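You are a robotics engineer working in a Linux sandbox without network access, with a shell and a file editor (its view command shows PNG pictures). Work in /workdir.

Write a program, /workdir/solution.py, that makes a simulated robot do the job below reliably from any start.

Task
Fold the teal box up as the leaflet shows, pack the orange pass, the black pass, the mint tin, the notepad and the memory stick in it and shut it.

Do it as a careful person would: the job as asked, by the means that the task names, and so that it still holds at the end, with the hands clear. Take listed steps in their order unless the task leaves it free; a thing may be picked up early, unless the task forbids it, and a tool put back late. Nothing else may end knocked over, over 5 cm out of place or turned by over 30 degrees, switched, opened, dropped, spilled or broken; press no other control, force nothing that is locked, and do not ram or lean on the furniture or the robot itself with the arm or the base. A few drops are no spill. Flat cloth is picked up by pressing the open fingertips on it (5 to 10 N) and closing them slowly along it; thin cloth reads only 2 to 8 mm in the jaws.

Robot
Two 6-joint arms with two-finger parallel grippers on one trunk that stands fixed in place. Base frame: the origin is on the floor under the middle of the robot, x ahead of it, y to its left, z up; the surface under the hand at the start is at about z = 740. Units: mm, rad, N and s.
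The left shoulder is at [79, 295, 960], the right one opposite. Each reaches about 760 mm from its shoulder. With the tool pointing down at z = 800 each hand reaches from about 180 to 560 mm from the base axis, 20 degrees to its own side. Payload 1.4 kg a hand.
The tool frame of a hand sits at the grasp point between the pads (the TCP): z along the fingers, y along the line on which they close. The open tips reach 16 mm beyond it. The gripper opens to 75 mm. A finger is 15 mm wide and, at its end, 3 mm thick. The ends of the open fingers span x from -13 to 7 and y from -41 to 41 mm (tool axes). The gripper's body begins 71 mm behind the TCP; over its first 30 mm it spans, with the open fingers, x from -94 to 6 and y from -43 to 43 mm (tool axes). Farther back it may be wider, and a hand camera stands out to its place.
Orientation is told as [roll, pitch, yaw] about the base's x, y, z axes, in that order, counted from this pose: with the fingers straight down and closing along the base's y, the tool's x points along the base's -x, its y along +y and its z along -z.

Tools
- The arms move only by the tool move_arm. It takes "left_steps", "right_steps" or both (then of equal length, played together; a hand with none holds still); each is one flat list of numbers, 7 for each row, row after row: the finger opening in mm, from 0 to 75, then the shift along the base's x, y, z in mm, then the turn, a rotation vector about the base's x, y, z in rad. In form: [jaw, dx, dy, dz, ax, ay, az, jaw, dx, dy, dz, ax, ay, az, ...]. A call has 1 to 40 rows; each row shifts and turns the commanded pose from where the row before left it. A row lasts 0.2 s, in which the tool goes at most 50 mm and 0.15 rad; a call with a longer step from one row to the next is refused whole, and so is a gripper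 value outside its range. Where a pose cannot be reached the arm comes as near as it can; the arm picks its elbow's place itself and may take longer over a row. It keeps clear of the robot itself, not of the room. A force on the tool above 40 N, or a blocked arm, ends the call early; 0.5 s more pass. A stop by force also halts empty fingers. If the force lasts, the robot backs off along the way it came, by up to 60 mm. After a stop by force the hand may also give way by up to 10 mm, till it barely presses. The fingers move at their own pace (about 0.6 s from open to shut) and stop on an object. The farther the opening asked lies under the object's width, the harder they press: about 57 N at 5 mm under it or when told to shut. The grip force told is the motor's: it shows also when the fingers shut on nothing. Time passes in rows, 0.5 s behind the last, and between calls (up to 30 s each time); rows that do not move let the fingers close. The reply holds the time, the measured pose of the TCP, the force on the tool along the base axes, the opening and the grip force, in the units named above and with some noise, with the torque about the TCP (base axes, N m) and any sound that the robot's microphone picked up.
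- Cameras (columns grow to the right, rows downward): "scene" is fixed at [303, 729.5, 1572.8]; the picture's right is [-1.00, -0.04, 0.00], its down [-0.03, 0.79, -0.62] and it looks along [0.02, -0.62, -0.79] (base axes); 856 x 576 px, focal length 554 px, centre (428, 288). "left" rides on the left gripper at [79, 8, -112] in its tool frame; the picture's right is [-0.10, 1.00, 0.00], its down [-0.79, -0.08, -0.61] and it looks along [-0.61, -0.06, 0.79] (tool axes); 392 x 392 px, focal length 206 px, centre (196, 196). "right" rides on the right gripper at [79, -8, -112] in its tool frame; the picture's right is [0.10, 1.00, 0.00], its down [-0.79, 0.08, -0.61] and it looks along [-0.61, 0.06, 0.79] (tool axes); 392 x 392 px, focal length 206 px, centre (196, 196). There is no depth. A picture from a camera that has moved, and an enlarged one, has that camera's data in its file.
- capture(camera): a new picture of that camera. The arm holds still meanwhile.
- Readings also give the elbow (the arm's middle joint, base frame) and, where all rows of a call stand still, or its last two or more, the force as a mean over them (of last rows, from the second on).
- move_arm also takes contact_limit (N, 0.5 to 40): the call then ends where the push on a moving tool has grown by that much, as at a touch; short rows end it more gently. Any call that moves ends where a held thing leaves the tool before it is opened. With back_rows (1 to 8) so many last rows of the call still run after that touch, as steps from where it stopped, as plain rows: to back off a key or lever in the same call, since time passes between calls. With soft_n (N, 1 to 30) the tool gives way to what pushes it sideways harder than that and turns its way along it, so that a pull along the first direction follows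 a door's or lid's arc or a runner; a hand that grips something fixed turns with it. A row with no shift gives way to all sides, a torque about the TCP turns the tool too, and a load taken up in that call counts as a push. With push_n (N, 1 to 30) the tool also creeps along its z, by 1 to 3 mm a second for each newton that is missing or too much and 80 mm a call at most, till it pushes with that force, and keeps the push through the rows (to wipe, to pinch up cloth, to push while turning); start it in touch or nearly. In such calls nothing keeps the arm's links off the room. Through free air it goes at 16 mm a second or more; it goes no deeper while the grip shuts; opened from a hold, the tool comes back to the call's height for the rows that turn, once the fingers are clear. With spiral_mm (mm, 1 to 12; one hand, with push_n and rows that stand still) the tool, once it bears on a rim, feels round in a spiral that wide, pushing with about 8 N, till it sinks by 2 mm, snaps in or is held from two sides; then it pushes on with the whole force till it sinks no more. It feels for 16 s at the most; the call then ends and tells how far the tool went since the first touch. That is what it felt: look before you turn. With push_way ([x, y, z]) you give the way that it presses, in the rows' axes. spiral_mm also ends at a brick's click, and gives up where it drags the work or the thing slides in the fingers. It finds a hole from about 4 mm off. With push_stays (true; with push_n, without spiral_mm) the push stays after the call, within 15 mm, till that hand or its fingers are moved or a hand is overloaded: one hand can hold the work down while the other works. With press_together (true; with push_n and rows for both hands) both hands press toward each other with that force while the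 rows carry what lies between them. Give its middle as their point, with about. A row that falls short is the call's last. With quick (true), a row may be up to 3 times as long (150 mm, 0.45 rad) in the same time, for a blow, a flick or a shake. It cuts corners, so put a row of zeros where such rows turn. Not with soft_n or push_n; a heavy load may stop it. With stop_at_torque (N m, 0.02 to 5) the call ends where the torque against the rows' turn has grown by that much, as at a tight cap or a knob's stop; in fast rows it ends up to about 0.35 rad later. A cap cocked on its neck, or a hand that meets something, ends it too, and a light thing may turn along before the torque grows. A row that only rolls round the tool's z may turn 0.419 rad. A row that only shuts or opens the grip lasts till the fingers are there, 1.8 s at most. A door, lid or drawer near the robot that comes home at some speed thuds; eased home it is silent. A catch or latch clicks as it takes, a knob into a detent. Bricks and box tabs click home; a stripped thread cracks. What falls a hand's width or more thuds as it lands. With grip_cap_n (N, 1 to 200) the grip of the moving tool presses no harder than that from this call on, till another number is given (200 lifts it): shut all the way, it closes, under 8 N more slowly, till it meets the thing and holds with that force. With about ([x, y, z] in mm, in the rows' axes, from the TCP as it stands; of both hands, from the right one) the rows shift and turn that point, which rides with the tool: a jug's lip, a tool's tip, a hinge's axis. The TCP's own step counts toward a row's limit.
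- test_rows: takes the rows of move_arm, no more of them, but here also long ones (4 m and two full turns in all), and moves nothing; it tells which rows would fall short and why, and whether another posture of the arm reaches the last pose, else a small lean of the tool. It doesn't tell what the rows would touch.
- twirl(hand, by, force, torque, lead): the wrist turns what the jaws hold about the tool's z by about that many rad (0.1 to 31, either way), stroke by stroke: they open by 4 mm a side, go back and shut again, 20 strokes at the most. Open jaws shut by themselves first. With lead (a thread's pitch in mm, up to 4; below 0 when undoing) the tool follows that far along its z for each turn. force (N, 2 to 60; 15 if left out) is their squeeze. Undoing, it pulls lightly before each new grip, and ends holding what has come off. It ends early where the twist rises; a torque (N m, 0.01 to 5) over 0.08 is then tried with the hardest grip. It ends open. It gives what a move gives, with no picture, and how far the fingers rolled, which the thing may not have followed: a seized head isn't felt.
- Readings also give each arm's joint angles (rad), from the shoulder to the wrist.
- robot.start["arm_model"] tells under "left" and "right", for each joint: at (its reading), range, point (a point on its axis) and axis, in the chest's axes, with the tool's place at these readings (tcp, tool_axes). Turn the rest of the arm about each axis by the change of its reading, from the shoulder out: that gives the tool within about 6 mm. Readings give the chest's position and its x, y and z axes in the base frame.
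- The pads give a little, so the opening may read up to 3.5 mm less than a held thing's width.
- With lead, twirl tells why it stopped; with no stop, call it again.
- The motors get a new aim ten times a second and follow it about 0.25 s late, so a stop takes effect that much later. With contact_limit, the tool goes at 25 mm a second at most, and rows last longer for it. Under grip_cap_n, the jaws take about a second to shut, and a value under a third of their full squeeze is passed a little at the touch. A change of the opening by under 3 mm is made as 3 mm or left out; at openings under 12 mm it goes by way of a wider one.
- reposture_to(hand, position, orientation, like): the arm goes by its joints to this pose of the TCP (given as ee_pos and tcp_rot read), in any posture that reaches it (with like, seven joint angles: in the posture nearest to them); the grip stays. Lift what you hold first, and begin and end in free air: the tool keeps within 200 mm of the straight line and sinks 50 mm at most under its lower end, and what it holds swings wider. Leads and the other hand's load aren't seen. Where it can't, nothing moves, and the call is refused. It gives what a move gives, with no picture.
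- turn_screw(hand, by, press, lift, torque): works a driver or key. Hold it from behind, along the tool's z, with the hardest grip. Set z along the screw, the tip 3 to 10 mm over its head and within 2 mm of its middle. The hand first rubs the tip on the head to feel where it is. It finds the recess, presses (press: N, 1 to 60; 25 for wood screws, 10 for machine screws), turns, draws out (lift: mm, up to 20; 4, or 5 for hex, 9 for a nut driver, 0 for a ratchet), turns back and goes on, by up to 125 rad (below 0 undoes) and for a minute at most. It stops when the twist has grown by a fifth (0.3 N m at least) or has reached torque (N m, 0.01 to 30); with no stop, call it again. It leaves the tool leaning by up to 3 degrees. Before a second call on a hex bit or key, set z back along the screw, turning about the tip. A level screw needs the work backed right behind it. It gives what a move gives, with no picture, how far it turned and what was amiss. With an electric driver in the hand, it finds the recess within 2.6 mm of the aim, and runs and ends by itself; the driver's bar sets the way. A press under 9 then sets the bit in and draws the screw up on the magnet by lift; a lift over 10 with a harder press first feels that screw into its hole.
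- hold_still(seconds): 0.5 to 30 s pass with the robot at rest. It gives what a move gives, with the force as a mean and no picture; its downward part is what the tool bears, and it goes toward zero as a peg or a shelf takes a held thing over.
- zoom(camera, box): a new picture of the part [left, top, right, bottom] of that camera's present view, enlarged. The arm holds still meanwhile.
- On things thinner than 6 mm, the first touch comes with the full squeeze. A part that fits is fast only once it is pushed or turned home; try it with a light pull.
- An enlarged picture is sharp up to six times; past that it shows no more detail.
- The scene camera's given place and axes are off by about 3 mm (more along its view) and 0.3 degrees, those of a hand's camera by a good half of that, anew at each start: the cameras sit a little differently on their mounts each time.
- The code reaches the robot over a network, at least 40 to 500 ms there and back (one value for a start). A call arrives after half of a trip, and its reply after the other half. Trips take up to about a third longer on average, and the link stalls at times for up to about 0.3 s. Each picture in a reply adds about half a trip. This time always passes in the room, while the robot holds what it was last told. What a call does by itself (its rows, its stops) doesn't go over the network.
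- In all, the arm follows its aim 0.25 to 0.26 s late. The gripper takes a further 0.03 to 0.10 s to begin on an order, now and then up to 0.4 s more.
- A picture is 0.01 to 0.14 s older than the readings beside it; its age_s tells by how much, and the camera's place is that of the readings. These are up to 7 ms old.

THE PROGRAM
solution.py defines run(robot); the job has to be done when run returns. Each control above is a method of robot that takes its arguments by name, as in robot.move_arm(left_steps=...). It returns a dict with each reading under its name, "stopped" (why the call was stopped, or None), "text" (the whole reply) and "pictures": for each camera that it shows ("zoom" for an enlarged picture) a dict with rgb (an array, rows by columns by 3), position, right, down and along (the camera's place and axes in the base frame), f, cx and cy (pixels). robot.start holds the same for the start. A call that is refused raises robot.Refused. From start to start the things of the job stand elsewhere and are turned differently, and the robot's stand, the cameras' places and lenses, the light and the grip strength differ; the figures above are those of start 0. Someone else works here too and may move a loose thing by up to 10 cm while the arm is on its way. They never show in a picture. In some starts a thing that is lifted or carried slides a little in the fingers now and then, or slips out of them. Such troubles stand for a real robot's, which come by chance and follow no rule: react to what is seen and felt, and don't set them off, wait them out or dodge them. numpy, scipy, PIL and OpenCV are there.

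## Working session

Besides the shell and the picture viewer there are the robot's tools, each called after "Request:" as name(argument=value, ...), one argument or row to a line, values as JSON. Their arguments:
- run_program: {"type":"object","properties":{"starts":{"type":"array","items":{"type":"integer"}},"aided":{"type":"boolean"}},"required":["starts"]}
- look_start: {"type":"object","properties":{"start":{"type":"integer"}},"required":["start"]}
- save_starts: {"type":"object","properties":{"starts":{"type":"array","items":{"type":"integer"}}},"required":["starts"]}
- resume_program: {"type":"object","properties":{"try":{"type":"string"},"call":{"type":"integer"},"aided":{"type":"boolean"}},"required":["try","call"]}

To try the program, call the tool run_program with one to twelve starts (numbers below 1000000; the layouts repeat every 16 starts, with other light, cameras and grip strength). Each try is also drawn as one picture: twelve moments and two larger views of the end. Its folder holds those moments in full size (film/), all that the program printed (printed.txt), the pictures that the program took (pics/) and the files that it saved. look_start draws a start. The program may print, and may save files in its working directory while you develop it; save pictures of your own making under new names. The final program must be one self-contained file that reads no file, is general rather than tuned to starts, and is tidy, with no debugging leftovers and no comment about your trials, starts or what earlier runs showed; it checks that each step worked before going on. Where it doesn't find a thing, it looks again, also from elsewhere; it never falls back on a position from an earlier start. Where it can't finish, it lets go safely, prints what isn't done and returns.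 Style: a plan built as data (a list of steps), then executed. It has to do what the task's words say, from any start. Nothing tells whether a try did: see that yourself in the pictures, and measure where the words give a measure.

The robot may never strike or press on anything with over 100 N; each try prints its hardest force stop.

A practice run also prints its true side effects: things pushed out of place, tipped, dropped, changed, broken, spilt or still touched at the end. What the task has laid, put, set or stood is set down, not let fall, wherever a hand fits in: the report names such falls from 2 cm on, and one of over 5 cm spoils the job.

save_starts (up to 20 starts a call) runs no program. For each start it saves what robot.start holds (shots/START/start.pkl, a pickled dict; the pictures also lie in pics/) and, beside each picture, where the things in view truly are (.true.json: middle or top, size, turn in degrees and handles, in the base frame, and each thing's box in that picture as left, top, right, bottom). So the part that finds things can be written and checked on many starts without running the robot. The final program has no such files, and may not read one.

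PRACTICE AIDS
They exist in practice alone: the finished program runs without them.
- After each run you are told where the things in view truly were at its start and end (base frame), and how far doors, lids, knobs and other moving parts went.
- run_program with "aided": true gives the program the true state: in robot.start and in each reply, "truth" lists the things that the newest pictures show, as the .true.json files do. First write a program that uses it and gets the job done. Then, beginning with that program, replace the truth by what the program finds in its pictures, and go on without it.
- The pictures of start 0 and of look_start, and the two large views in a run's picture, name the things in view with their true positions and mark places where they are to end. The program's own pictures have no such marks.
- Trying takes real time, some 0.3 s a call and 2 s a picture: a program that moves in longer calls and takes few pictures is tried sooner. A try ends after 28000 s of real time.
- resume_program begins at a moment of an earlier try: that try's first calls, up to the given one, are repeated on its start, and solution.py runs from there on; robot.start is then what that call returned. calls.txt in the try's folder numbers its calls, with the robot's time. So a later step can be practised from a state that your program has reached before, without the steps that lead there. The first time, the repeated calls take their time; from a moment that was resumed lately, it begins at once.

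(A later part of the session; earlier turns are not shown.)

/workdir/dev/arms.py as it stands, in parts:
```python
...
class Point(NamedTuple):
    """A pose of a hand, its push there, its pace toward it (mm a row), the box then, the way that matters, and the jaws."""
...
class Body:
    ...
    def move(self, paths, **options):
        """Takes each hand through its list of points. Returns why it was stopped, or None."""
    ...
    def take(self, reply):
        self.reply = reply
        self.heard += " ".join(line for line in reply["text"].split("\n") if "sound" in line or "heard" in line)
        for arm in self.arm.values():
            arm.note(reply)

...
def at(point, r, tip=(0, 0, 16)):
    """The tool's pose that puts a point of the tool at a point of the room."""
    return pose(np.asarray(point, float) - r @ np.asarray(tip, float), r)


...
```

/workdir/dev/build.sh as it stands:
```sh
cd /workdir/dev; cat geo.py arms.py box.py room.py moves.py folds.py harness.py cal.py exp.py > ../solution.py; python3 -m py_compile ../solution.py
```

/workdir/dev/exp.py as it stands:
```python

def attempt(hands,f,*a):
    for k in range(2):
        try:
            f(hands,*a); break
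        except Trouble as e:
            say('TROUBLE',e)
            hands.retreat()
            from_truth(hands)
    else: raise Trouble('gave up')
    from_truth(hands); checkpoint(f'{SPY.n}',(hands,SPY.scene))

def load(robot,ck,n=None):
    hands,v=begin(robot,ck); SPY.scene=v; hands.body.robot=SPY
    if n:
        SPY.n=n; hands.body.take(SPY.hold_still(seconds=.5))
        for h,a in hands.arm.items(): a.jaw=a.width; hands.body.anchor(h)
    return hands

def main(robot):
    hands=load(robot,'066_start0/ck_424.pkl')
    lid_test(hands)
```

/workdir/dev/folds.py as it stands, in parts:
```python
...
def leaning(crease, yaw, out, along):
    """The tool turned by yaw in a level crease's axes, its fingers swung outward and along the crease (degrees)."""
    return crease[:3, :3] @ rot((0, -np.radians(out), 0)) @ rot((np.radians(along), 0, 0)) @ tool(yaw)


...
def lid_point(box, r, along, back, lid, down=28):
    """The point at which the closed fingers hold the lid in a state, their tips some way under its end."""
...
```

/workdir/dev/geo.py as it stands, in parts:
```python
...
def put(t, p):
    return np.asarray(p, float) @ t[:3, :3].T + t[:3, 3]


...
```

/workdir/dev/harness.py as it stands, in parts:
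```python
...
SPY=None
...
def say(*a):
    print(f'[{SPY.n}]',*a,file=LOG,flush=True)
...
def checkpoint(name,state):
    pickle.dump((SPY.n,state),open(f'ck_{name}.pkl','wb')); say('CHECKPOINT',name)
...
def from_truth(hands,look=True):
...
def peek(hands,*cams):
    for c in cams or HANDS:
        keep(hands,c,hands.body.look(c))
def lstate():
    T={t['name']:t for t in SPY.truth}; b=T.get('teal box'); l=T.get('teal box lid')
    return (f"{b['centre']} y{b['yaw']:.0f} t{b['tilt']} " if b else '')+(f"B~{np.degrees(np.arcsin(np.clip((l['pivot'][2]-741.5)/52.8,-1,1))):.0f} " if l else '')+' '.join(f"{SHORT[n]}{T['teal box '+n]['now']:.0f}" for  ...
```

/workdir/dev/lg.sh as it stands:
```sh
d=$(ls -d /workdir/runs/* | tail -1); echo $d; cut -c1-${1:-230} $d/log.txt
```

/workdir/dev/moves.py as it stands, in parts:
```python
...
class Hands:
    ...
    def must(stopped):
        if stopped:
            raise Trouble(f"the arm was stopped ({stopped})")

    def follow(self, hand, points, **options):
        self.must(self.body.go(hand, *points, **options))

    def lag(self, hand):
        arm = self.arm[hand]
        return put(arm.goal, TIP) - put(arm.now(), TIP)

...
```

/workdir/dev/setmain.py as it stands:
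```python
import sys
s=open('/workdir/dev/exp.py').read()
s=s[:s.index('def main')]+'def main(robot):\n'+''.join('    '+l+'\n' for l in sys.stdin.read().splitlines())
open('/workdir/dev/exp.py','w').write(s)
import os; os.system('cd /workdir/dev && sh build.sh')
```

View /tmp/a.png

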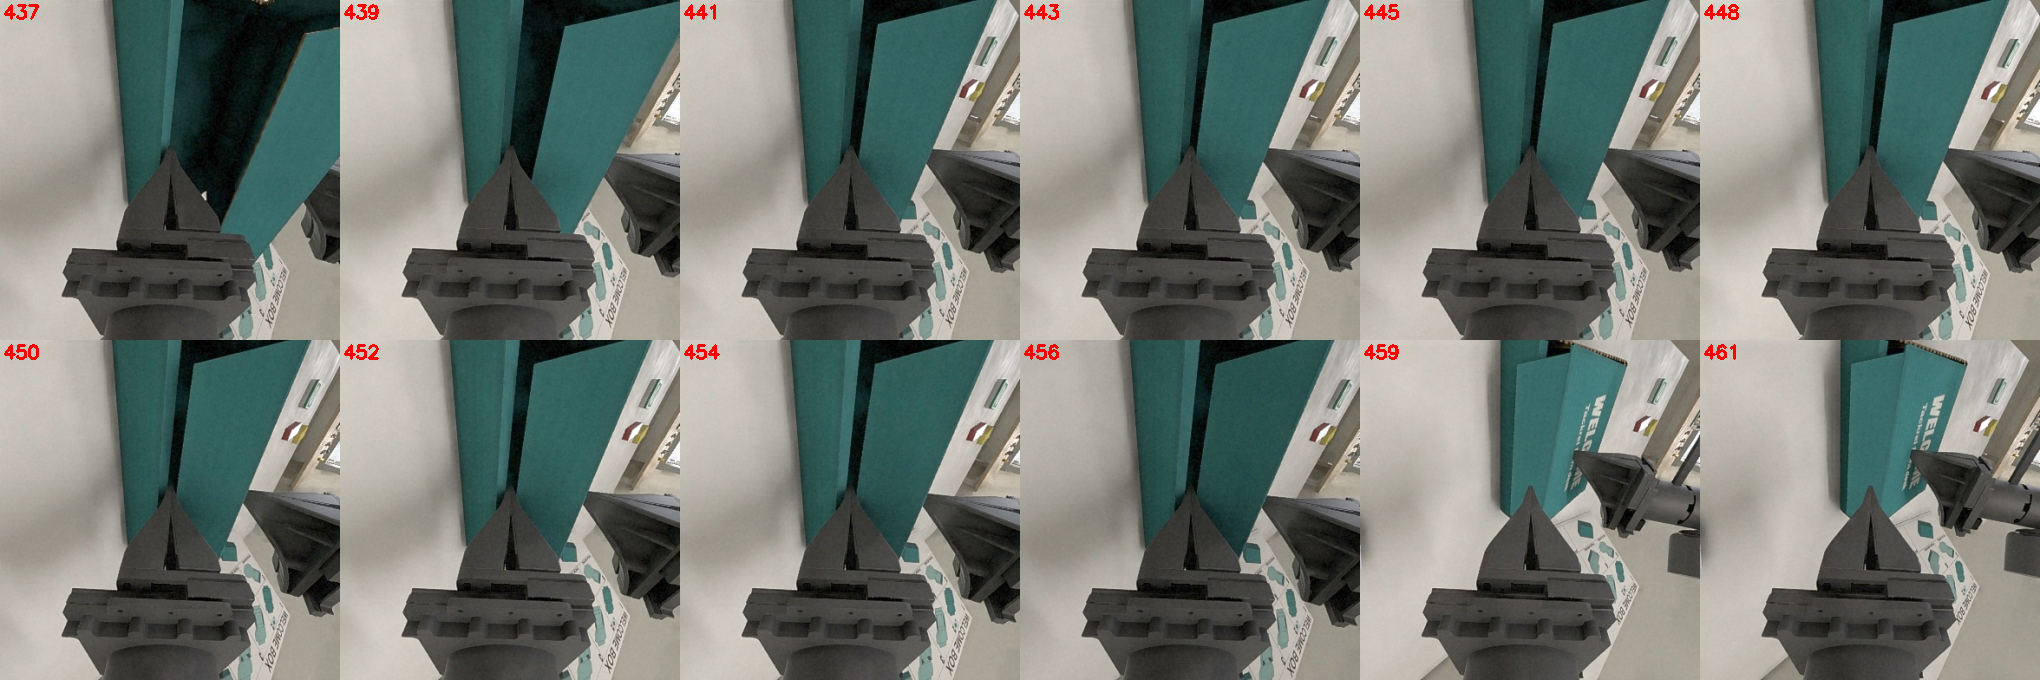

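```bash
cd /workdir/dev
python setmain.py <<'E'
hands=load(robot,'067_start0/ck_446.pkl')
box=hands.room.box; crease=box.creases['back wall']; front=box.creases['front wall']
r=leaning(crease,-90,-32,0); rr=leaning(front,90,-45,0)
def rep(*a):
    peek(hands,'right'); say(lstate(), 'lag', hands.lag('left').round(), hands.lag('right').round(), 'F', hands.arm['left'].force.round(), hands.body.heard,*a)
L=lambda lid,s,f=None: (lambda p:p._replace(push=p.push*(f or 200/s)))(lid_point(box,r,0,89,lid,173-s))
R=lambda v,z,f=0: Point(at(put(box.frame,(0,v,z)),rr),f*box.frame[:3,1],4)
hands.follow('left',[L(60,131),L(60,75)]); rep()
hands.follow('right',[R(-90,62),R(-104,88)]); rep()
hands.follow('left',[L(69,75)]); rep()
hands.follow('right',[R(-74,84,3)]); rep()
hands.must(hands.body.move({'left':[L(79,75)._replace(pace=3)],'right':[R(-76,68,3)]})); rep()
hands.must(hands.body.move({'left':[L(82,75)._replace(pace=3)],'right':[R(-78,63,3)]})); rep()
hands.follow('right',[R(-100,66),R(-150,100)._replace(pace=15)]); rep()
checkpoint(f'{SPY.n}', (hands, SPY.scene))
for f in (3,8,14):
    hands.follow('left',[L(91,110,f)]); rep(f)
for lid in (91,86,78,60):
    hands.follow('left',[L(lid,110,0.01)]); rep(lid)
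hands.body.take(hands.body.robot.hold_still(seconds=10)); rep(); from_truth(hands)
E
```

```text
(no output)
```

Request:
resume_program(
  try="067_start0",
  call=446,
  aided=true,
)

```text
start 0: the program ran to its end; ended at 1156 s after 33 calls; force stops 0; side effects: welcome lid is still touched; picture: runs/068_start0/film.png
truly, at the start (base frame, mm): teal box middle [365.0, -128.0, 741.0], turned -2.0 degrees; orange pass middle [271.0, -389.0, 748.0], turned -129.0 degrees; teal box inside top [365.0, -126.0, 743.0], turned -2.0 degrees; black pass middle [449.0, -418.0, 748.0], turned 164.0 degrees; mint tin middle [298.0, 353.0, 749.0], turned -4.0 degrees; notepad middle [403.0, 476.0, 749.0], turned -64.0 degrees; memory stick middle [384.0, 349.0, 749.0], turned 103.0 degrees; teal box lid flap middle [379.0, 212.0, 741.0], turned to 0.0 degrees (shut 90.0, open 0.0); teal box lid middle [374.0, 104.0, 741.0], turned to 0.0 degrees (shut 90.0, open 0.0); teal box right lid wing middle [497.0, 102.0, 741.0], turned to 0.0 degrees (shut 90.0, open 0.0); teal box left lid wing middle [252.0, 112.0, 741.0], turned to 0.0 degrees (shut 90.0, open 0.0); teal box left side middle [232.0, -122.0, 741.0], turned to 0.0 degrees (shut 90.0, open 0.0); teal box left back ear middle [237.0, -5.0, 741.0], turned to 0.0 degrees (shut 90.0, open 0.0); teal box back wall middle [370.0, -9.0, 741.0], turned to -0.0 degrees (shut 90.0, open 0.0); teal box left front ear middle [227.0, -239.0, 741.0], turned to -0.0 degrees (shut 90.0, open 0.0); teal box right back ear middle [502.0, -16.0, 741.0], turned to 0.0 degrees (shut 90.0, open 0.0)
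truly, at the end (base frame, mm): teal box middle [387.0, -134.0, 741.0], turned 1.0 degrees; orange pass middle [271.0, -389.0, 748.0], turned -129.0 degrees; teal box inside top [387.0, -132.0, 743.0], turned 1.0 degrees; black pass middle [449.0, -418.0, 748.0], turned 164.0 degrees; mint tin middle [298.0, 353.0, 749.0], turned -4.0 degrees; notepad middle [403.0, 476.0, 749.0], turned -64.0 degrees; memory stick middle [384.0, 349.0, 749.0], turned 103.0 degrees; teal box lid middle [387.0, -116.0, 831.0], turned to 69.9 degrees (shut 90.0, open 0.0); teal box lid flap middle [389.0, -215.0, 862.0], turned to 41.9 degrees (shut 90.0, open 0.0); teal box wall top middle [390.0, -222.0, 795.0], turned to 79.6 degrees (shut 90.0, open 0.0); teal box left lid wing middle [284.0, -131.0, 814.0], turned to 87.4 degrees (shut 90.0, open 0.0); teal box inner wall middle [390.0, -219.0, 770.0], turned to 99.5 degrees (shut 90.0, open 0.0); teal box right lid wing middle [490.0, -125.0, 814.0], turned to 87.4 degrees (shut 90.0, open 0.0); teal box front wall middle [390.0, -226.0, 768.0], turned to 89.6 degrees (shut 90.0, open 0.0); teal box left side middle [281.0, -137.0, 768.0], turned to 89.1 degrees (shut 90.0, open 0.0); teal box back wall middle [385.0, -40.0, 768.0], turned to 84.9 degrees (shut 90.0, open 0.0)
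truly, parts that move: teal box lid flap turns from 90 (shut) to 0 (open) degrees: 0 at the start, 0 to 86.4 on the way, 41.9 at the end; teal box lid turns from 90 (shut) to 0 (open) degrees: 0 at the start, -3.2 to 88 on the way, 69.9 at the end; teal box right lid wing turns from 90 (shut) to 0 (open) degrees: 0 at the start, 0 to 87.9 on the way, 87.4 at the end; teal box left lid wing turns from 90 (shut) to 0 (open) degrees: 0 at the start, 0 to 87.9 on the way, 87.4 at the end; teal box left side turns from 90 (shut) to 0 (open) degrees: 0 at the start, 0 to 89.1 on the way, 89.1 at the end; teal box left back ear turns from 90 (shut) to 0 (open) degrees: 0 at the start, 0 to 90.6 on the way, 90.6 at the end; teal box back wall turns from 90 (shut) to 0 (open) degrees: -0 at the start, -0 to 90.5 on the way, 84.9 at the end; teal box left front ear turns from 90 (shut) to 0 (open) degrees: -0 at the start, -0 to -0 on the way, -0 at the end
```

```bash
sh /workdir/dev/lg.sh 150
```

```text
/workdir/runs/068_start0
[448] [383.0, -97.0, 741.0] y2 t0 B~84 Lid74 Lw87 Rw87 Fl82 T80 lag [-1.  9. -8.] [ 4. -4. -2.] F [ 3. -3.  1.] 
[450] [383.0, -98.0, 741.0] y2 t0 B~84 Lid74 Lw87 Rw87 Fl82 T80 lag [ 0.  6. -4.] [-1. -0. -0.] F [ 0. -1.  2.] 
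[452] [383.0, -98.0, 741.0] y2 t0 B~90 Lid78 Lw88 Rw88 Fl76 T80 lag [1. 4. 1.] [-1. -0. -0.] F [-5.  5.  1.] 
[454] [383.0, -98.0, 741.0] y2 t0 B~90 Lid78 Lw88 Rw88 Fl76 T80 lag [1. 4. 1.] [ 3. -8. -3.] F [-2.  2.  1.] 
[456] [383.0, -98.0, 741.0] y2 t0 B~90 Lid82 Lw88 Rw88 Fl64 T80 lag [ 1.  2. -1.] [ 4. -9. -1.] F [-7.  7.  3.] 
[458] [383.0, -98.0, 741.0] y2 t0 B~90 Lid84 Lw88 Rw88 Fl57 T80 lag [ 1.  2. -2.] [ 4. -9. -1.] F [-5.  5.  3.] 
[460] [383.0, -98.0, 741.0] y2 t0 B~90 Lid84 Lw88 Rw88 Fl57 T80 lag [ 1.  1. -2.] [1. 1. 2.] F [-0.  2.  4.] 
[460] CHECKPOINT 460
[462] [388.0, -132.0, 741.0] y1 t0 B~84 Lid86 Lw88 Rw88 Fl44 T80 lag [-2.  0. -9.] [1. 2. 2.] F [-5.  6.  5.]  3
[464] [388.0, -132.0, 741.0] y1 t0 B~84 Lid87 Lw88 Rw88 Fl30 T80 lag [-2.  1. -7.] [1. 2. 2.] F [ 4. -2.  9.]  8
[466] [388.0, -132.0, 741.0] y1 t0 B~84 Lid88 Lw88 Rw88 Fl11 T80 lag [-2.  3. -7.] [1. 2. 2.] F [ 3.  0. 17.]  14
[468] [387.0, -134.0, 741.0] y1 t0 B~90 Lid87 Lw88 Rw88 Fl32 T80 lag [-2.  3. -6.] [1. 2. 2.] F [-2.  2.  1.]  91
[470] [387.0, -134.0, 741.0] y1 t0 B~84 Lid85 Lw88 Rw88 Fl42 T80 lag [-1.  2. -3.] [1. 2. 2.] F [ 2. -0. -0.]  86
[472] [387.0, -134.0, 741.0] y1 t0 B~84 Lid82 Lw88 Rw88 Fl42 T80 lag [-2.  0. -1.] [1. 2. 2.] F [ 2. -2. -0.]  78
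[474] [387.0, -134.0, 741.0] y1 t0 B~84 B85 Lid70 Lw87 Rw87 Fl42 T80 lag [ 0. -1.  2.] [1. 2. 2.] F [ 3. -3. -1.]  60
[476] [387.0, -134.0, 741.0] y1 t0 B~84 B85 Lid70 Lw87 Rw87 Fl42 T80 lag [ 0. -1.  2.] [1. 2. 2.] F [ 2. -1.  0.] 
[479] TRUTH box [387.0, -134.0, 741.0] y1 t0 Ls89 F90 T80 I100 B85 Lid70 Lw87 Rw87 Fl42
```

```bash
cd /workdir/dev; wc -l *.py; cat geo.py arms.py
```

```text
  291 arms.py
   71 box.py
   49 cal.py
   14 calls.py
   40 exp.py
   19 exp_main.py
  413 folds.py
  197 geo.py
   93 harness.py
    9 load.py
   16 mot0.py
  162 moves.py
   13 pics.py
   29 plan_test.py
   93 room.py
    5 setmain.py
   24 t.py
   29 t2.py
   11 t3.py
   17 tools.py
 1595 total
import copy
import itertools
import re
from typing import NamedTuple

import numpy as np
import cv2
from scipy.optimize import least_squares
from scipy.spatial.transform import Rotation

HANDS = ("left", "right")
TABLE = 740.0
CARD = 3.0
DOWN = np.diag([-1.0, 1.0, -1.0])
TIP = np.array([0, 0, 16.0])
UP = np.array([0, 0, 1.0])
FREE = np.zeros(3)


# ---------------------------------------------------------------- geometry

def vec(*a):
    return np.array(a, float)


def unit(a):
    return np.asarray(a, float) / max(np.linalg.norm(a), 1e-9)


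def rot(v):
    return cv2.Rodrigues(np.asarray(v, float).reshape(3, 1))[0]


def rotvec(r):
    return Rotation.from_matrix(r).as_rotvec()


def pose(p=(0, 0, 0), r=None):
    t = np.eye(4)
    t[:3, 3] = p
    if r is not None:
        t[:3, :3] = r
    return t


def inv(t):
    return pose(-t[:3, :3].T @ t[:3, 3], t[:3, :3].T)


def put(t, p):
    return np.asarray(p, float) @ t[:3, :3].T + t[:3, 3]


def turn(point, axis, angle):
    r = rot(np.asarray(axis, float) * angle)
    return pose(point - r @ np.asarray(point, float), r)


def flat_pose(x, y, yaw):
    return pose((x, y, TABLE), rot((0, 0, yaw)))


def yaw_of(t):
    return np.arctan2(t[1, 0], t[0, 0])


def wrap(a):
    return (a + np.pi) % (2 * np.pi) - np.pi


def gap(a, b):
    """The shift and the turn that lead from pose a to pose b."""
    return np.r_[b[:3, 3] - a[:3, 3], rotvec(b[:3, :3] @ a[:3, :3].T)]


def moved(t, d):
    return pose(t[:3, 3] + d[:3], rot(d[3:]) @ t[:3, :3])


def reading(reply, hand):
    r = Rotation.from_euler("xyz", reply[hand + "_tcp_rot"]).as_matrix()
    return pose(reply[hand + "_ee_pos"], r @ DOWN)


class Chain:
    """The six joints of one arm."""

    USED = [0, 1, 3, 4, 5, 6]

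    def __init__(self, model):
        self.at = np.array(model["at"])[self.USED]
        self.range = np.array(model["range"])[self.USED]
        self.points = np.array(model["point"])[self.USED] + (0, 0, 960)
        self.axes = np.array([unit(model["axis"][j]) for j in self.USED])
        u, _, vt = np.linalg.svd(np.array(model["tool_axes"]).T)
        self.tool = pose(np.array(model["tcp"]) + (0, 0, 960), u @ vt)

    def forward(self, q):
        """The tool's pose, and each joint's point and axis."""
        t, points, axes = np.eye(4), [], []
        for p, a, d in zip(self.points, self.axes, q - self.at):
            points.append(put(t, p))
            axes.append(t[:3, :3] @ a)
            t = t @ turn(p, a, d)
        return t @ self.tool, np.array(points), np.array(axes)

    def solve(self, goal, q):
        """The joint angles for a pose, found from q on, and the miss in mm."""
        q = np.array(q, float)
        for _ in range(40):
            t, points, axes = self.forward(q)
            miss = gap(t, goal) * (1, 1, 1, 200, 200, 200)
            if np.linalg.norm(miss) < 0.05:
                break
            jac = np.c_[np.cross(axes, t[:3, 3] - points), 200 * axes].T
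            step = np.linalg.solve(jac.T @ jac + 25 * np.eye(6), jac.T @ miss)
            q = np.clip(q + step / max(1, np.abs(step).max() / 0.4), *self.range.T)
        return q, np.linalg.norm(miss)


# ---------------------------------------------------------------- pictures

class View:
    """A picture with the pose and the lens of its camera."""

    def __init__(self, picture):
        self.rgb = np.asarray(picture["rgb"])[..., :3].astype(np.float32)
        u, _, vt = np.linalg.svd(np.c_[picture["right"], picture["down"], picture["along"]])
        self.pose = pose(picture["position"], u @ vt)
        self.f = picture["f"]
        self.centre = vec(picture["cx"], picture["cy"]) - 0.5
        r, g, b = np.moveaxis(self.rgb, 2, 0)
        self.tint = (g + b) / 2 - r
        r, g, b = np.moveaxis(cv2.GaussianBlur(self.rgb, (0, 0), 0.8), 2, 0)
        self.teal = (np.minimum(g, b) - r > 0.2 * g + 3) & (b > 0.72 * g) & (b < 1.45 * g)

    def project(self, points, camera=None):
        p = put(inv(self.pose if camera is None else camera), points)
        return self.centre + self.f * p[..., :2] / np.maximum(p[..., 2:], 1.0)

    def inside(self, px, margin=1):
        h, w = self.tint.shape
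        return (px > margin).all(-1) & (px[..., 0] < w - 1 - margin) & (px[..., 1] < h - 1 - margin)


def sample(image, px):
    px = np.clip(px, -10, 3000).astype(np.float32)
    shape = px.shape[:-1]
    px = px.reshape(-1, shape[-1] if len(shape) > 1 else 1, 2)
    out = cv2.remap(image.astype(np.float32), px[..., 0], px[..., 1], cv2.INTER_LINEAR)
    return out.reshape(shape + image.shape[2:])


HALF_OUTLINE = [(0, -202), (41.5, -202), (42.5, -205.2), (74.5, -205.2), (75.5, -202), (100.3, -202), (103.5, -145),
                (109.5, -145), (109.5, -147.7), (147.3, -147.7), (157.1, -127.5), (157.1, -88.6), (159.1, -88.6),
                (159.1, 88.6), (157.1, 88.6), (157.1, 127.5), (147.3, 147.7), (109.5, 147.7), (102.3, 151), (112, 153.5),
                (121.5, 159.5), (129, 168.5), (138, 184), (146.2, 199), (146.2, 292.7), (102.3, 309.7),
                (102.3, 317.7), (97.3, 317.7), (85.2, 361.5), (0, 361.5)]
OUTLINE = np.array(HALF_OUTLINE[1:-1] + [(-u, v) for u, v in HALF_OUTLINE[-2:0:-1]])


def outline_marks(spacing=5.0):
    """Points on the flat blank's longer straight edges, with their outward normals."""
    points, normals = [], []
    for a, b in zip(OUTLINE, np.roll(OUTLINE, -1, 0)):
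        length = np.linalg.norm(b - a)
        if length > 20:
            t = (b - a) / length
            for s in np.arange(4, length - 3, spacing):
                points.append([*(a + s * t), CARD])
                normals.append([t[1], -t[0], 0])
    return np.array(points), np.array(normals)


def teal_edges(view, camera, points, normals, reach):
    """Where the teal ends along each normal: indices, pixels and the normals in the picture."""
    px = view.project(points, camera)
    along = view.project(points + np.cross(normals, (0, 0, 1)), camera) - px
    n = along[:, ::-1] * (1, -1) / np.maximum(np.linalg.norm(along, axis=1, keepdims=True), 1e-9)
    n *= np.sign(((view.project(points + normals, camera) - px) * n).sum(1))[:, None]
    steps = np.arange(-reach - 4, reach + 4.01, 0.5)
    lines = px[:, None] + steps[None, :, None] * n[:, None]
    tint, teal = sample(view.tint, lines), sample(view.teal, lines) > 0.5
    light = sample(view.rgb[..., 0], lines)
    seen = view.inside(lines)
    found, where = [], []
    for i in range(len(px)):
        ends = [k for k in np.flatnonzero(teal[i, :-1] & ~teal[i, 1:]) if 8 <= k < len(steps) - 9
                and teal[i, k - 8:k].all() and not teal[i, k + 1:k + 9].any() and seen[i, k - 8:k + 9].all()
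                and light[i, k + 6:k + 9].mean() > 1.6 * light[i, k - 8:k - 4].mean() + 8]
        if ends:
            k = min(ends, key=lambda k: abs(steps[k]))
            high, low = tint[i, k - 8:k - 5].mean(), tint[i, k + 6:k + 9].mean()
            share = np.clip((tint[i, k - 5:k + 6] - low) / max(high - low, 1), 0, 1)
            found.append(i)
            where.append(px[i] + n[i] * (steps[k - 5] - 0.25 + 0.5 * share.sum()))
    return np.array(found, int), np.array(where).reshape(-1, 2), n[found]

# ---------------------------------------------------------------- arms

class Arm:
    """One arm: what it was told, what it reads, and how it truly stands for a reading."""

    MASSES = (1.2, 0.9, 0.45, 0.4, 0.6)
    STIFFNESS = vec(80, 80, 80, 15, 15, 15)
    FRICTION = np.radians([0.17, 0.42, 0.42, 0.27, 0.25, 0.28])
    push = np.zeros(3)
    aim = None
    contact = TIP
    SAG = np.radians([0, 0.07, 0.04, 0.43, 0.7, 0.05])
    PLAY_LOADED = np.radians([0, 0, 0, 0.12, 0.06, 0.06])
    PLAY_MOVED = np.radians([-0.12, -0.02, -0.02, -0.01, -0.05, -0.04])
    # joint zeros, shift and lean of the shoulder, shift and turn of the camera, more sag in joints 2 to 4
    USUAL = np.r_[np.zeros(10), -0.017, np.zeros(10)]
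    SPREAD = np.r_[0.012, 0.015, 0.015, 0.05, 0.035, 0.04, 12, 3, 2.5, 0.003, 0.006, 0.002,
                   1.2, 1.5, 2.0, 0.002, 0.002, 0.002, 0.0004, 0.001, 0.002]

    def __init__(self, hand, start):
        self.hand = hand
        self.side = 1 if hand == "left" else -1
        self.chain = Chain(start["arm_model"][hand])
        self.errors = self.USUAL.copy()
        self.q = self.chain.at
        self.way = np.zeros(6)
        self.note(start)
        self.told, self.jaw = self.read, 75.0
        self.goal = self.now()
        self.trim = np.zeros(6)

    def note(self, reply):
        q = np.array(reply[self.hand + "_joint angles"])[Chain.USED]
        self.way = np.where(np.abs(q - self.q) > 0.006, np.sign(q - self.q), self.way)
        self.q, self.read = q, reading(reply, self.hand)
        self.force = np.array(reply[self.hand + "_contact_force"])
        self.width = reply[self.hand + "_grip_width"]

    def load(self, q):
        """The torque of the arm's own weight on each joint."""
        t, p, axes = self.chain.forward(q)
        centres = np.array([*(p[1:4] + p[2:5]) / 2, p[5], put(t, (-40, 0, -90))])
        weights = np.outer(self.MASSES, (0, 0, -0.0098))
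        return np.r_[0, [axes[j] @ np.cross(centres[j - 1:] - p[j], weights[j - 1:]).sum(0) for j in range(1, 6)]]

    def effort(self, q, push):
        """The torque that each joint needs for a push of the fingertips."""
        t, p, axes = self.chain.forward(q)
        return np.cross(axes, put(t, self.contact) - p) @ push / 1000

    def bent(self, q, load, way, errors):
        """The tool's true pose at these joint readings."""
        q = q + errors[:6] + (self.SAG + np.r_[0, errors[18:21], 0, 0]) * load
        q = q + self.PLAY_LOADED * np.tanh(load / 0.05) + self.PLAY_MOVED * way
        foot = self.chain.points[0]
        return pose(foot + errors[6:9], rot(errors[9:12])) @ pose(-foot) @ self.chain.forward(q)[0]

    def stance(self):
        """All that is needed to tell the present true pose under any errors."""
        return self.q, self.load(self.q) - self.effort(self.q, self.push), self.way, inv(self.chain.forward(self.q)[0]) @ self.read

    def now(self):
        q, load, way, rest = self.stance()
        return self.bent(q, load, way, self.errors) @ rest

    def camera(self, stance, mount, errors):
        q, load, way, rest = stance
        return self.bent(q, load, way, errors) @ rest @ pose(errors[12:15], rot(errors[15:18])) @ mount

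    def order(self, goal, push, aim):
        """The pose to command for a true pose and a push. An aim is the joint angles meant and the way they last went."""
        q, way = aim
        told = self.chain.forward(q)[0]
        for _ in range(3):
            told = moved(told, gap(self.bent(q, self.load(q) - self.effort(q, push), way, self.errors), goal))
            q, miss = self.chain.solve(told, q)
            if miss > 10:
                break
        way = np.clip(way + (q - aim[0]) / 0.002, -1, 1)
        if miss < 1:
            told = self.chain.forward(q + self.effort(q, push) / self.STIFFNESS + self.FRICTION * way)[0]
        return told, (q, way)

    def state(self):
        return self.told, self.goal, self.push, self.jaw

    def plan(self, points):
        """The states after each row of a move through these points."""
        states = [self.state()]
        self.aim = self.aim or (self.q, self.way)
        for point in points:
            _, last, before, jaw = states[-1]
            jaw = jaw if point.jaw is None else float(np.clip(point.jaw, 0, 75))
            steps = between(last, point.pose, point.pace, 0.14, np.linalg.norm(point.push - before) / min(point.pace / 2, 4))
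            for k, goal in enumerate(steps):
                push = before + (point.push - before) * (k + 1) / len(steps)
                order, self.aim = self.order(moved(goal, self.trim), push, self.aim)
                states += [(step, goal, push, jaw) for step in between(states[-1][0], order, 48, 0.148)]
        return states[1:]

    def reach(self, goal):
        """How far inside its joint ranges the arm is at a true pose; below 0 where it can't get there."""
        q = vec(self.side * -np.arctan2(goal[1, 3] - 300 * self.side, goal[0, 3] - 60), 0.4, 1.8, 0.6, 1.57, 0)
        q, miss = self.chain.solve(goal, q)
        low, high = self.chain.range.T
        return min((q - low).min(), (high - q).min(), q[2] - 0.6) if miss < 1 else -miss / 100


def between(a, b, mm, rad, least=1):
    """Evenly spaced poses after a, up to b."""
    d = gap(a, b)
    n = int(max(1, np.ceil(least), np.ceil(np.linalg.norm(d[:3]) / mm), np.ceil(np.linalg.norm(d[3:]) / rad)))
    return [moved(a, d * (k + 1) / n) for k in range(n)]


class Point(NamedTuple):
    """A pose of a hand, its push there, its pace toward it (mm a row), the box then, the way that matters, and the jaws."""
    pose: np.ndarray
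    push: np.ndarray = FREE
    pace: float = 15.0
    box: object = None
    way: np.ndarray = None
    jaw: float = None

    def shifted(self, shift, pace=None):
        return self._replace(pose=pose(shift) @ self.pose, pace=pace or self.pace)

    def clear(self, shift, pace=15.0):
        return self._replace(pose=pose(shift) @ self.pose, push=FREE, pace=pace)

    def hover(self, height=72.0):
        return self.clear(UP * max(TABLE + height - put(self.pose, TIP)[2], 10), 25.0)


class Body:
    """Moves both arms through true poses and takes pictures."""

    def __init__(self, robot):
        self.robot = robot
        self.arm = {hand: Arm(hand, robot.start) for hand in HANDS}
        self.reply = robot.start
        self.heard = ""
        self.scene = np.eye(4)

    def move(self, paths, **options):
        """Takes each hand through its list of points. Returns why it was stopped, or None."""
        plans = {hand: self.arm[hand].plan(path) for hand, path in paths.items()}
        while any(plans.values()):
            count = min(max(map(len, plans.values())), 40)
            chunks = {hand: ([self.arm[hand].state()] + plan)[:count + 1] for hand, plan in plans.items()}
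            chunks = {hand: (chunk + chunk[-1:] * count)[:count + 1] for hand, chunk in chunks.items()}
            before = {hand: [arm.state()] * (count + 1) for hand, arm in self.arm.items()}
            self.take(self.robot.move_arm(**options, **{
                hand + "_steps": [round(float(x), 5) for a, b in zip(chunk, chunk[1:]) for x in (b[3], *gap(a[0], b[0]))]
                for hand, chunk in chunks.items()}))
            stopped, text = self.reply["stopped"], self.reply["text"]
            row = re.search(r"row (\d+)", stopped or "")
            row = int(row[1]) if row else count
            for hand, chunk in (before | chunks).items():
                short = re.search(hand + r" hand out of reach.*?row (\d+)", text)
                arm = self.arm[hand]
                arm.told, arm.goal, arm.push, arm.jaw = chunk[min(int(short[1]) - 1 if short else row, row, count)]
            if stopped and "left the tool" in stopped:
                say("LEFT", row, count)
                for hand, arm in self.arm.items():
                    wanted = arm.state()
                    self.anchor(hand)
                    plans[hand] = [(step, *wanted[1:]) for step in between(arm.told, wanted[0], 10, 0.1)] + plans.get(hand, [])[row:]
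            elif stopped or "out of reach" in text:
                say("STOP", stopped, [l[:5]+l[l.find("can:")+4:] for l in text.split("\n") if "out of reach" in l])
                for arm in self.arm.values() if stopped else ():
                    arm.told, arm.goal, arm.trim, arm.push, arm.aim = arm.read, arm.now(), np.zeros(6), FREE, None
                return stopped or "out of reach"
            else:
                plans = {hand: plan[count:] for hand, plan in plans.items()}
        return None

    def take(self, reply):
        self.reply = reply
        self.heard += " ".join(line for line in reply["text"].split("\n") if "sound" in line or "heard" in line)
        for arm in self.arm.values():
            arm.note(reply)

    def go(self, hand, *path, **options):
        return self.move({hand: [p if isinstance(p, Point) else Point(p, pace=45) for p in path]}, **options)

    def anchor(self, hand):
        """Makes sure of the commanded pose, by giving it outright."""
        arm = self.arm[hand]
        told = arm.read
        self.take(self.robot.reposture_to(hand=hand, position=told[:3, 3].tolist(), like=self.reply[hand + "_joint angles"],
                                          orientation=Rotation.from_matrix(told[:3, :3] @ DOWN).as_euler("xyz").tolist()))
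        arm.told, arm.goal, arm.push, arm.aim = told, arm.now(), FREE, None

    def look(self, camera, box=None):
        """A picture with its camera's true pose."""
        reply = self.robot.capture(camera=camera) if box is None else self.robot.zoom(camera=camera, box=box)
        view = View(reply["pictures"][camera if box is None else "zoom"])
        if camera == "scene":
            view.pose = view.pose @ self.scene
        else:
            arm = self.arm[camera]
            view.stance, view.mount = arm.stance(), inv(arm.read) @ view.pose
            view.pose = arm.camera(view.stance, view.mount, arm.errors)
        return view


def tool(yaw, lean=0.0, toward=0.0):
    """The tool turned by yaw from straight down, its fingers then swung by lean toward a compass direction (degrees)."""
    yaw, lean, toward = np.radians([yaw, lean, toward])
    return rot(lean * vec(np.sin(toward), -np.cos(toward), 0)) @ rot((0, 0, yaw)) @ DOWN


def at(point, r, tip=(0, 0, 16)):
    """The tool's pose that puts a point of the tool at a point of the room."""
    return pose(np.asarray(point, float) - r @ np.asarray(tip, float), r)


def raised(t, dz):
    return pose((0, 0, dz)) @ t


# ---------------------------------------------------------------- finding the blank, and the robot's own errors

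def find_blank(view):
    """The flat blank's pose from a picture of the whole table, and the share of it that was seen."""
    cell = 5.0
    x, y = np.meshgrid(np.arange(-150, 1150, cell), np.arange(-900, 900, cell))
    px = view.project(np.dstack([x, y, np.full_like(x, TABLE + CARD)]))
    teal = sample(view.teal, px) * view.inside(px)
    best = (-np.inf, None)
    for yaw in np.radians(np.arange(0, 360, 3)):
        shape = np.zeros((171, 171), np.uint8)
        corners = OUTLINE @ rot((0, 0, yaw))[:2, :2].T / cell + 85
        cv2.fillPoly(shape, [np.round(corners * 16).astype(np.int32)], 1, shift=4)
        pattern = 2.5 * shape - 1.5 * cv2.dilate(shape, np.ones((9, 9), np.uint8))
        _, score, _, (i, j) = cv2.minMaxLoc(cv2.matchTemplate(teal.astype(np.float32), pattern.astype(np.float32), cv2.TM_CCORR))
        best = max(best, (score / shape.sum(), (x[0, i + 85], y[j + 85, 0], yaw)), key=lambda b: b[0])
    place = np.array(best[1])
    marks, normals = outline_marks()
    for reach in (8, 4, 3):
        frame = flat_pose(*place)
        i, px, n = teal_edges(view, view.pose, put(frame, marks), normals @ frame[:3, :3].T, reach)
        if len(i) > 20:
            place = least_squares(lambda p: ((view.project(put(flat_pose(*p), marks[i])) - px) * n).sum(1),
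                                  place, loss="cauchy", x_scale=(1, 1, 0.005)).x
    return flat_pose(*place), best[0]


def match_outline(view, frame):
    """The blank's edges in a picture whose camera may be some degrees off: marks, pixels and normals."""
    marks, normals = outline_marks()
    points, ways = put(frame, marks), normals @ frame[:3, :3].T
    inner, outer = view.project(points - 7 * ways), view.project(points + 7 * ways)
    shifts = np.stack(np.meshgrid(*[np.arange(-36, 37, 3)] * 2), -1).reshape(-1, 1, 2)
    best = (-1, None)
    for roll in np.radians(np.arange(-6, 7, 2)):
        r = rot((0, 0, roll))[:2, :2]
        a, b = [(p - view.centre) @ r.T + view.centre + shifts for p in (inner, outer)]
        hits = (sample(view.teal, a) * (1 - sample(view.teal, b)) * view.inside(a) * view.inside(b)).sum(1)
        k = hits.argmax()
        best = max(best, (hits[k], vec(shifts[k, 0, 1] / view.f, -shifts[k, 0, 0] / view.f, -roll)), key=lambda b: b[0])
    spread = vec(10, 10, 10, 0.06, 0.06, 0.06)
    x = np.r_[0, 0, 0, best[1]]
    camera = lambda x: view.pose @ pose(x[:3], rot(x[3:]))
    for reach, noise in ((12, 3), (8, 1.5), (4, 0.6), (3, 0.4)):
        i, px, n = teal_edges(view, camera(x), points, ways, reach)
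        if len(i) < 40:
            return None
        off = lambda x: ((view.project(points[i], camera(x)) - px) * n).sum(1)
        x = least_squares(lambda x: np.r_[off(x) / noise, x / spread], x, loss="cauchy", x_scale=spread).x
    good = np.abs(off(x)) < 1.2
    return (marks[i][good], px[good], n[good]) if good.mean() > 0.8 else None


def fit_arm(arm, shots, frame):
    """Sets the arm's errors to those that best explain its camera's pictures. Returns each picture's misfit (px)."""
    def offsets(x):
        errors = Arm.USUAL + x[:-1] * Arm.SPREAD
        return [((view.project(put(frame, marks[::2]), arm.camera(view.stance, view.mount, errors)) - px[::2]) * n[::2]).sum(1)
                + 0.4 * x[-1] - 0.4 for view, (marks, px, n) in shots]

    def misfit(x):
        return np.r_[np.concatenate([off / np.sqrt(1.5 ** 2 + np.mean(off ** 2)) for off in offsets(x)]), x]

    x = least_squares(lambda x: np.r_[np.concatenate(offsets(x)) / 10, x], np.zeros(len(Arm.USUAL) + 1), max_nfev=6).x
    x = least_squares(misfit, x, max_nfev=20).x
    arm.errors = Arm.USUAL + x[:-1] * Arm.SPREAD
    arm.goal = moved(arm.now(), gap(arm.read, arm.told))
    return np.array([np.sqrt(np.mean(off ** 2)) for off in offsets(x)])
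```

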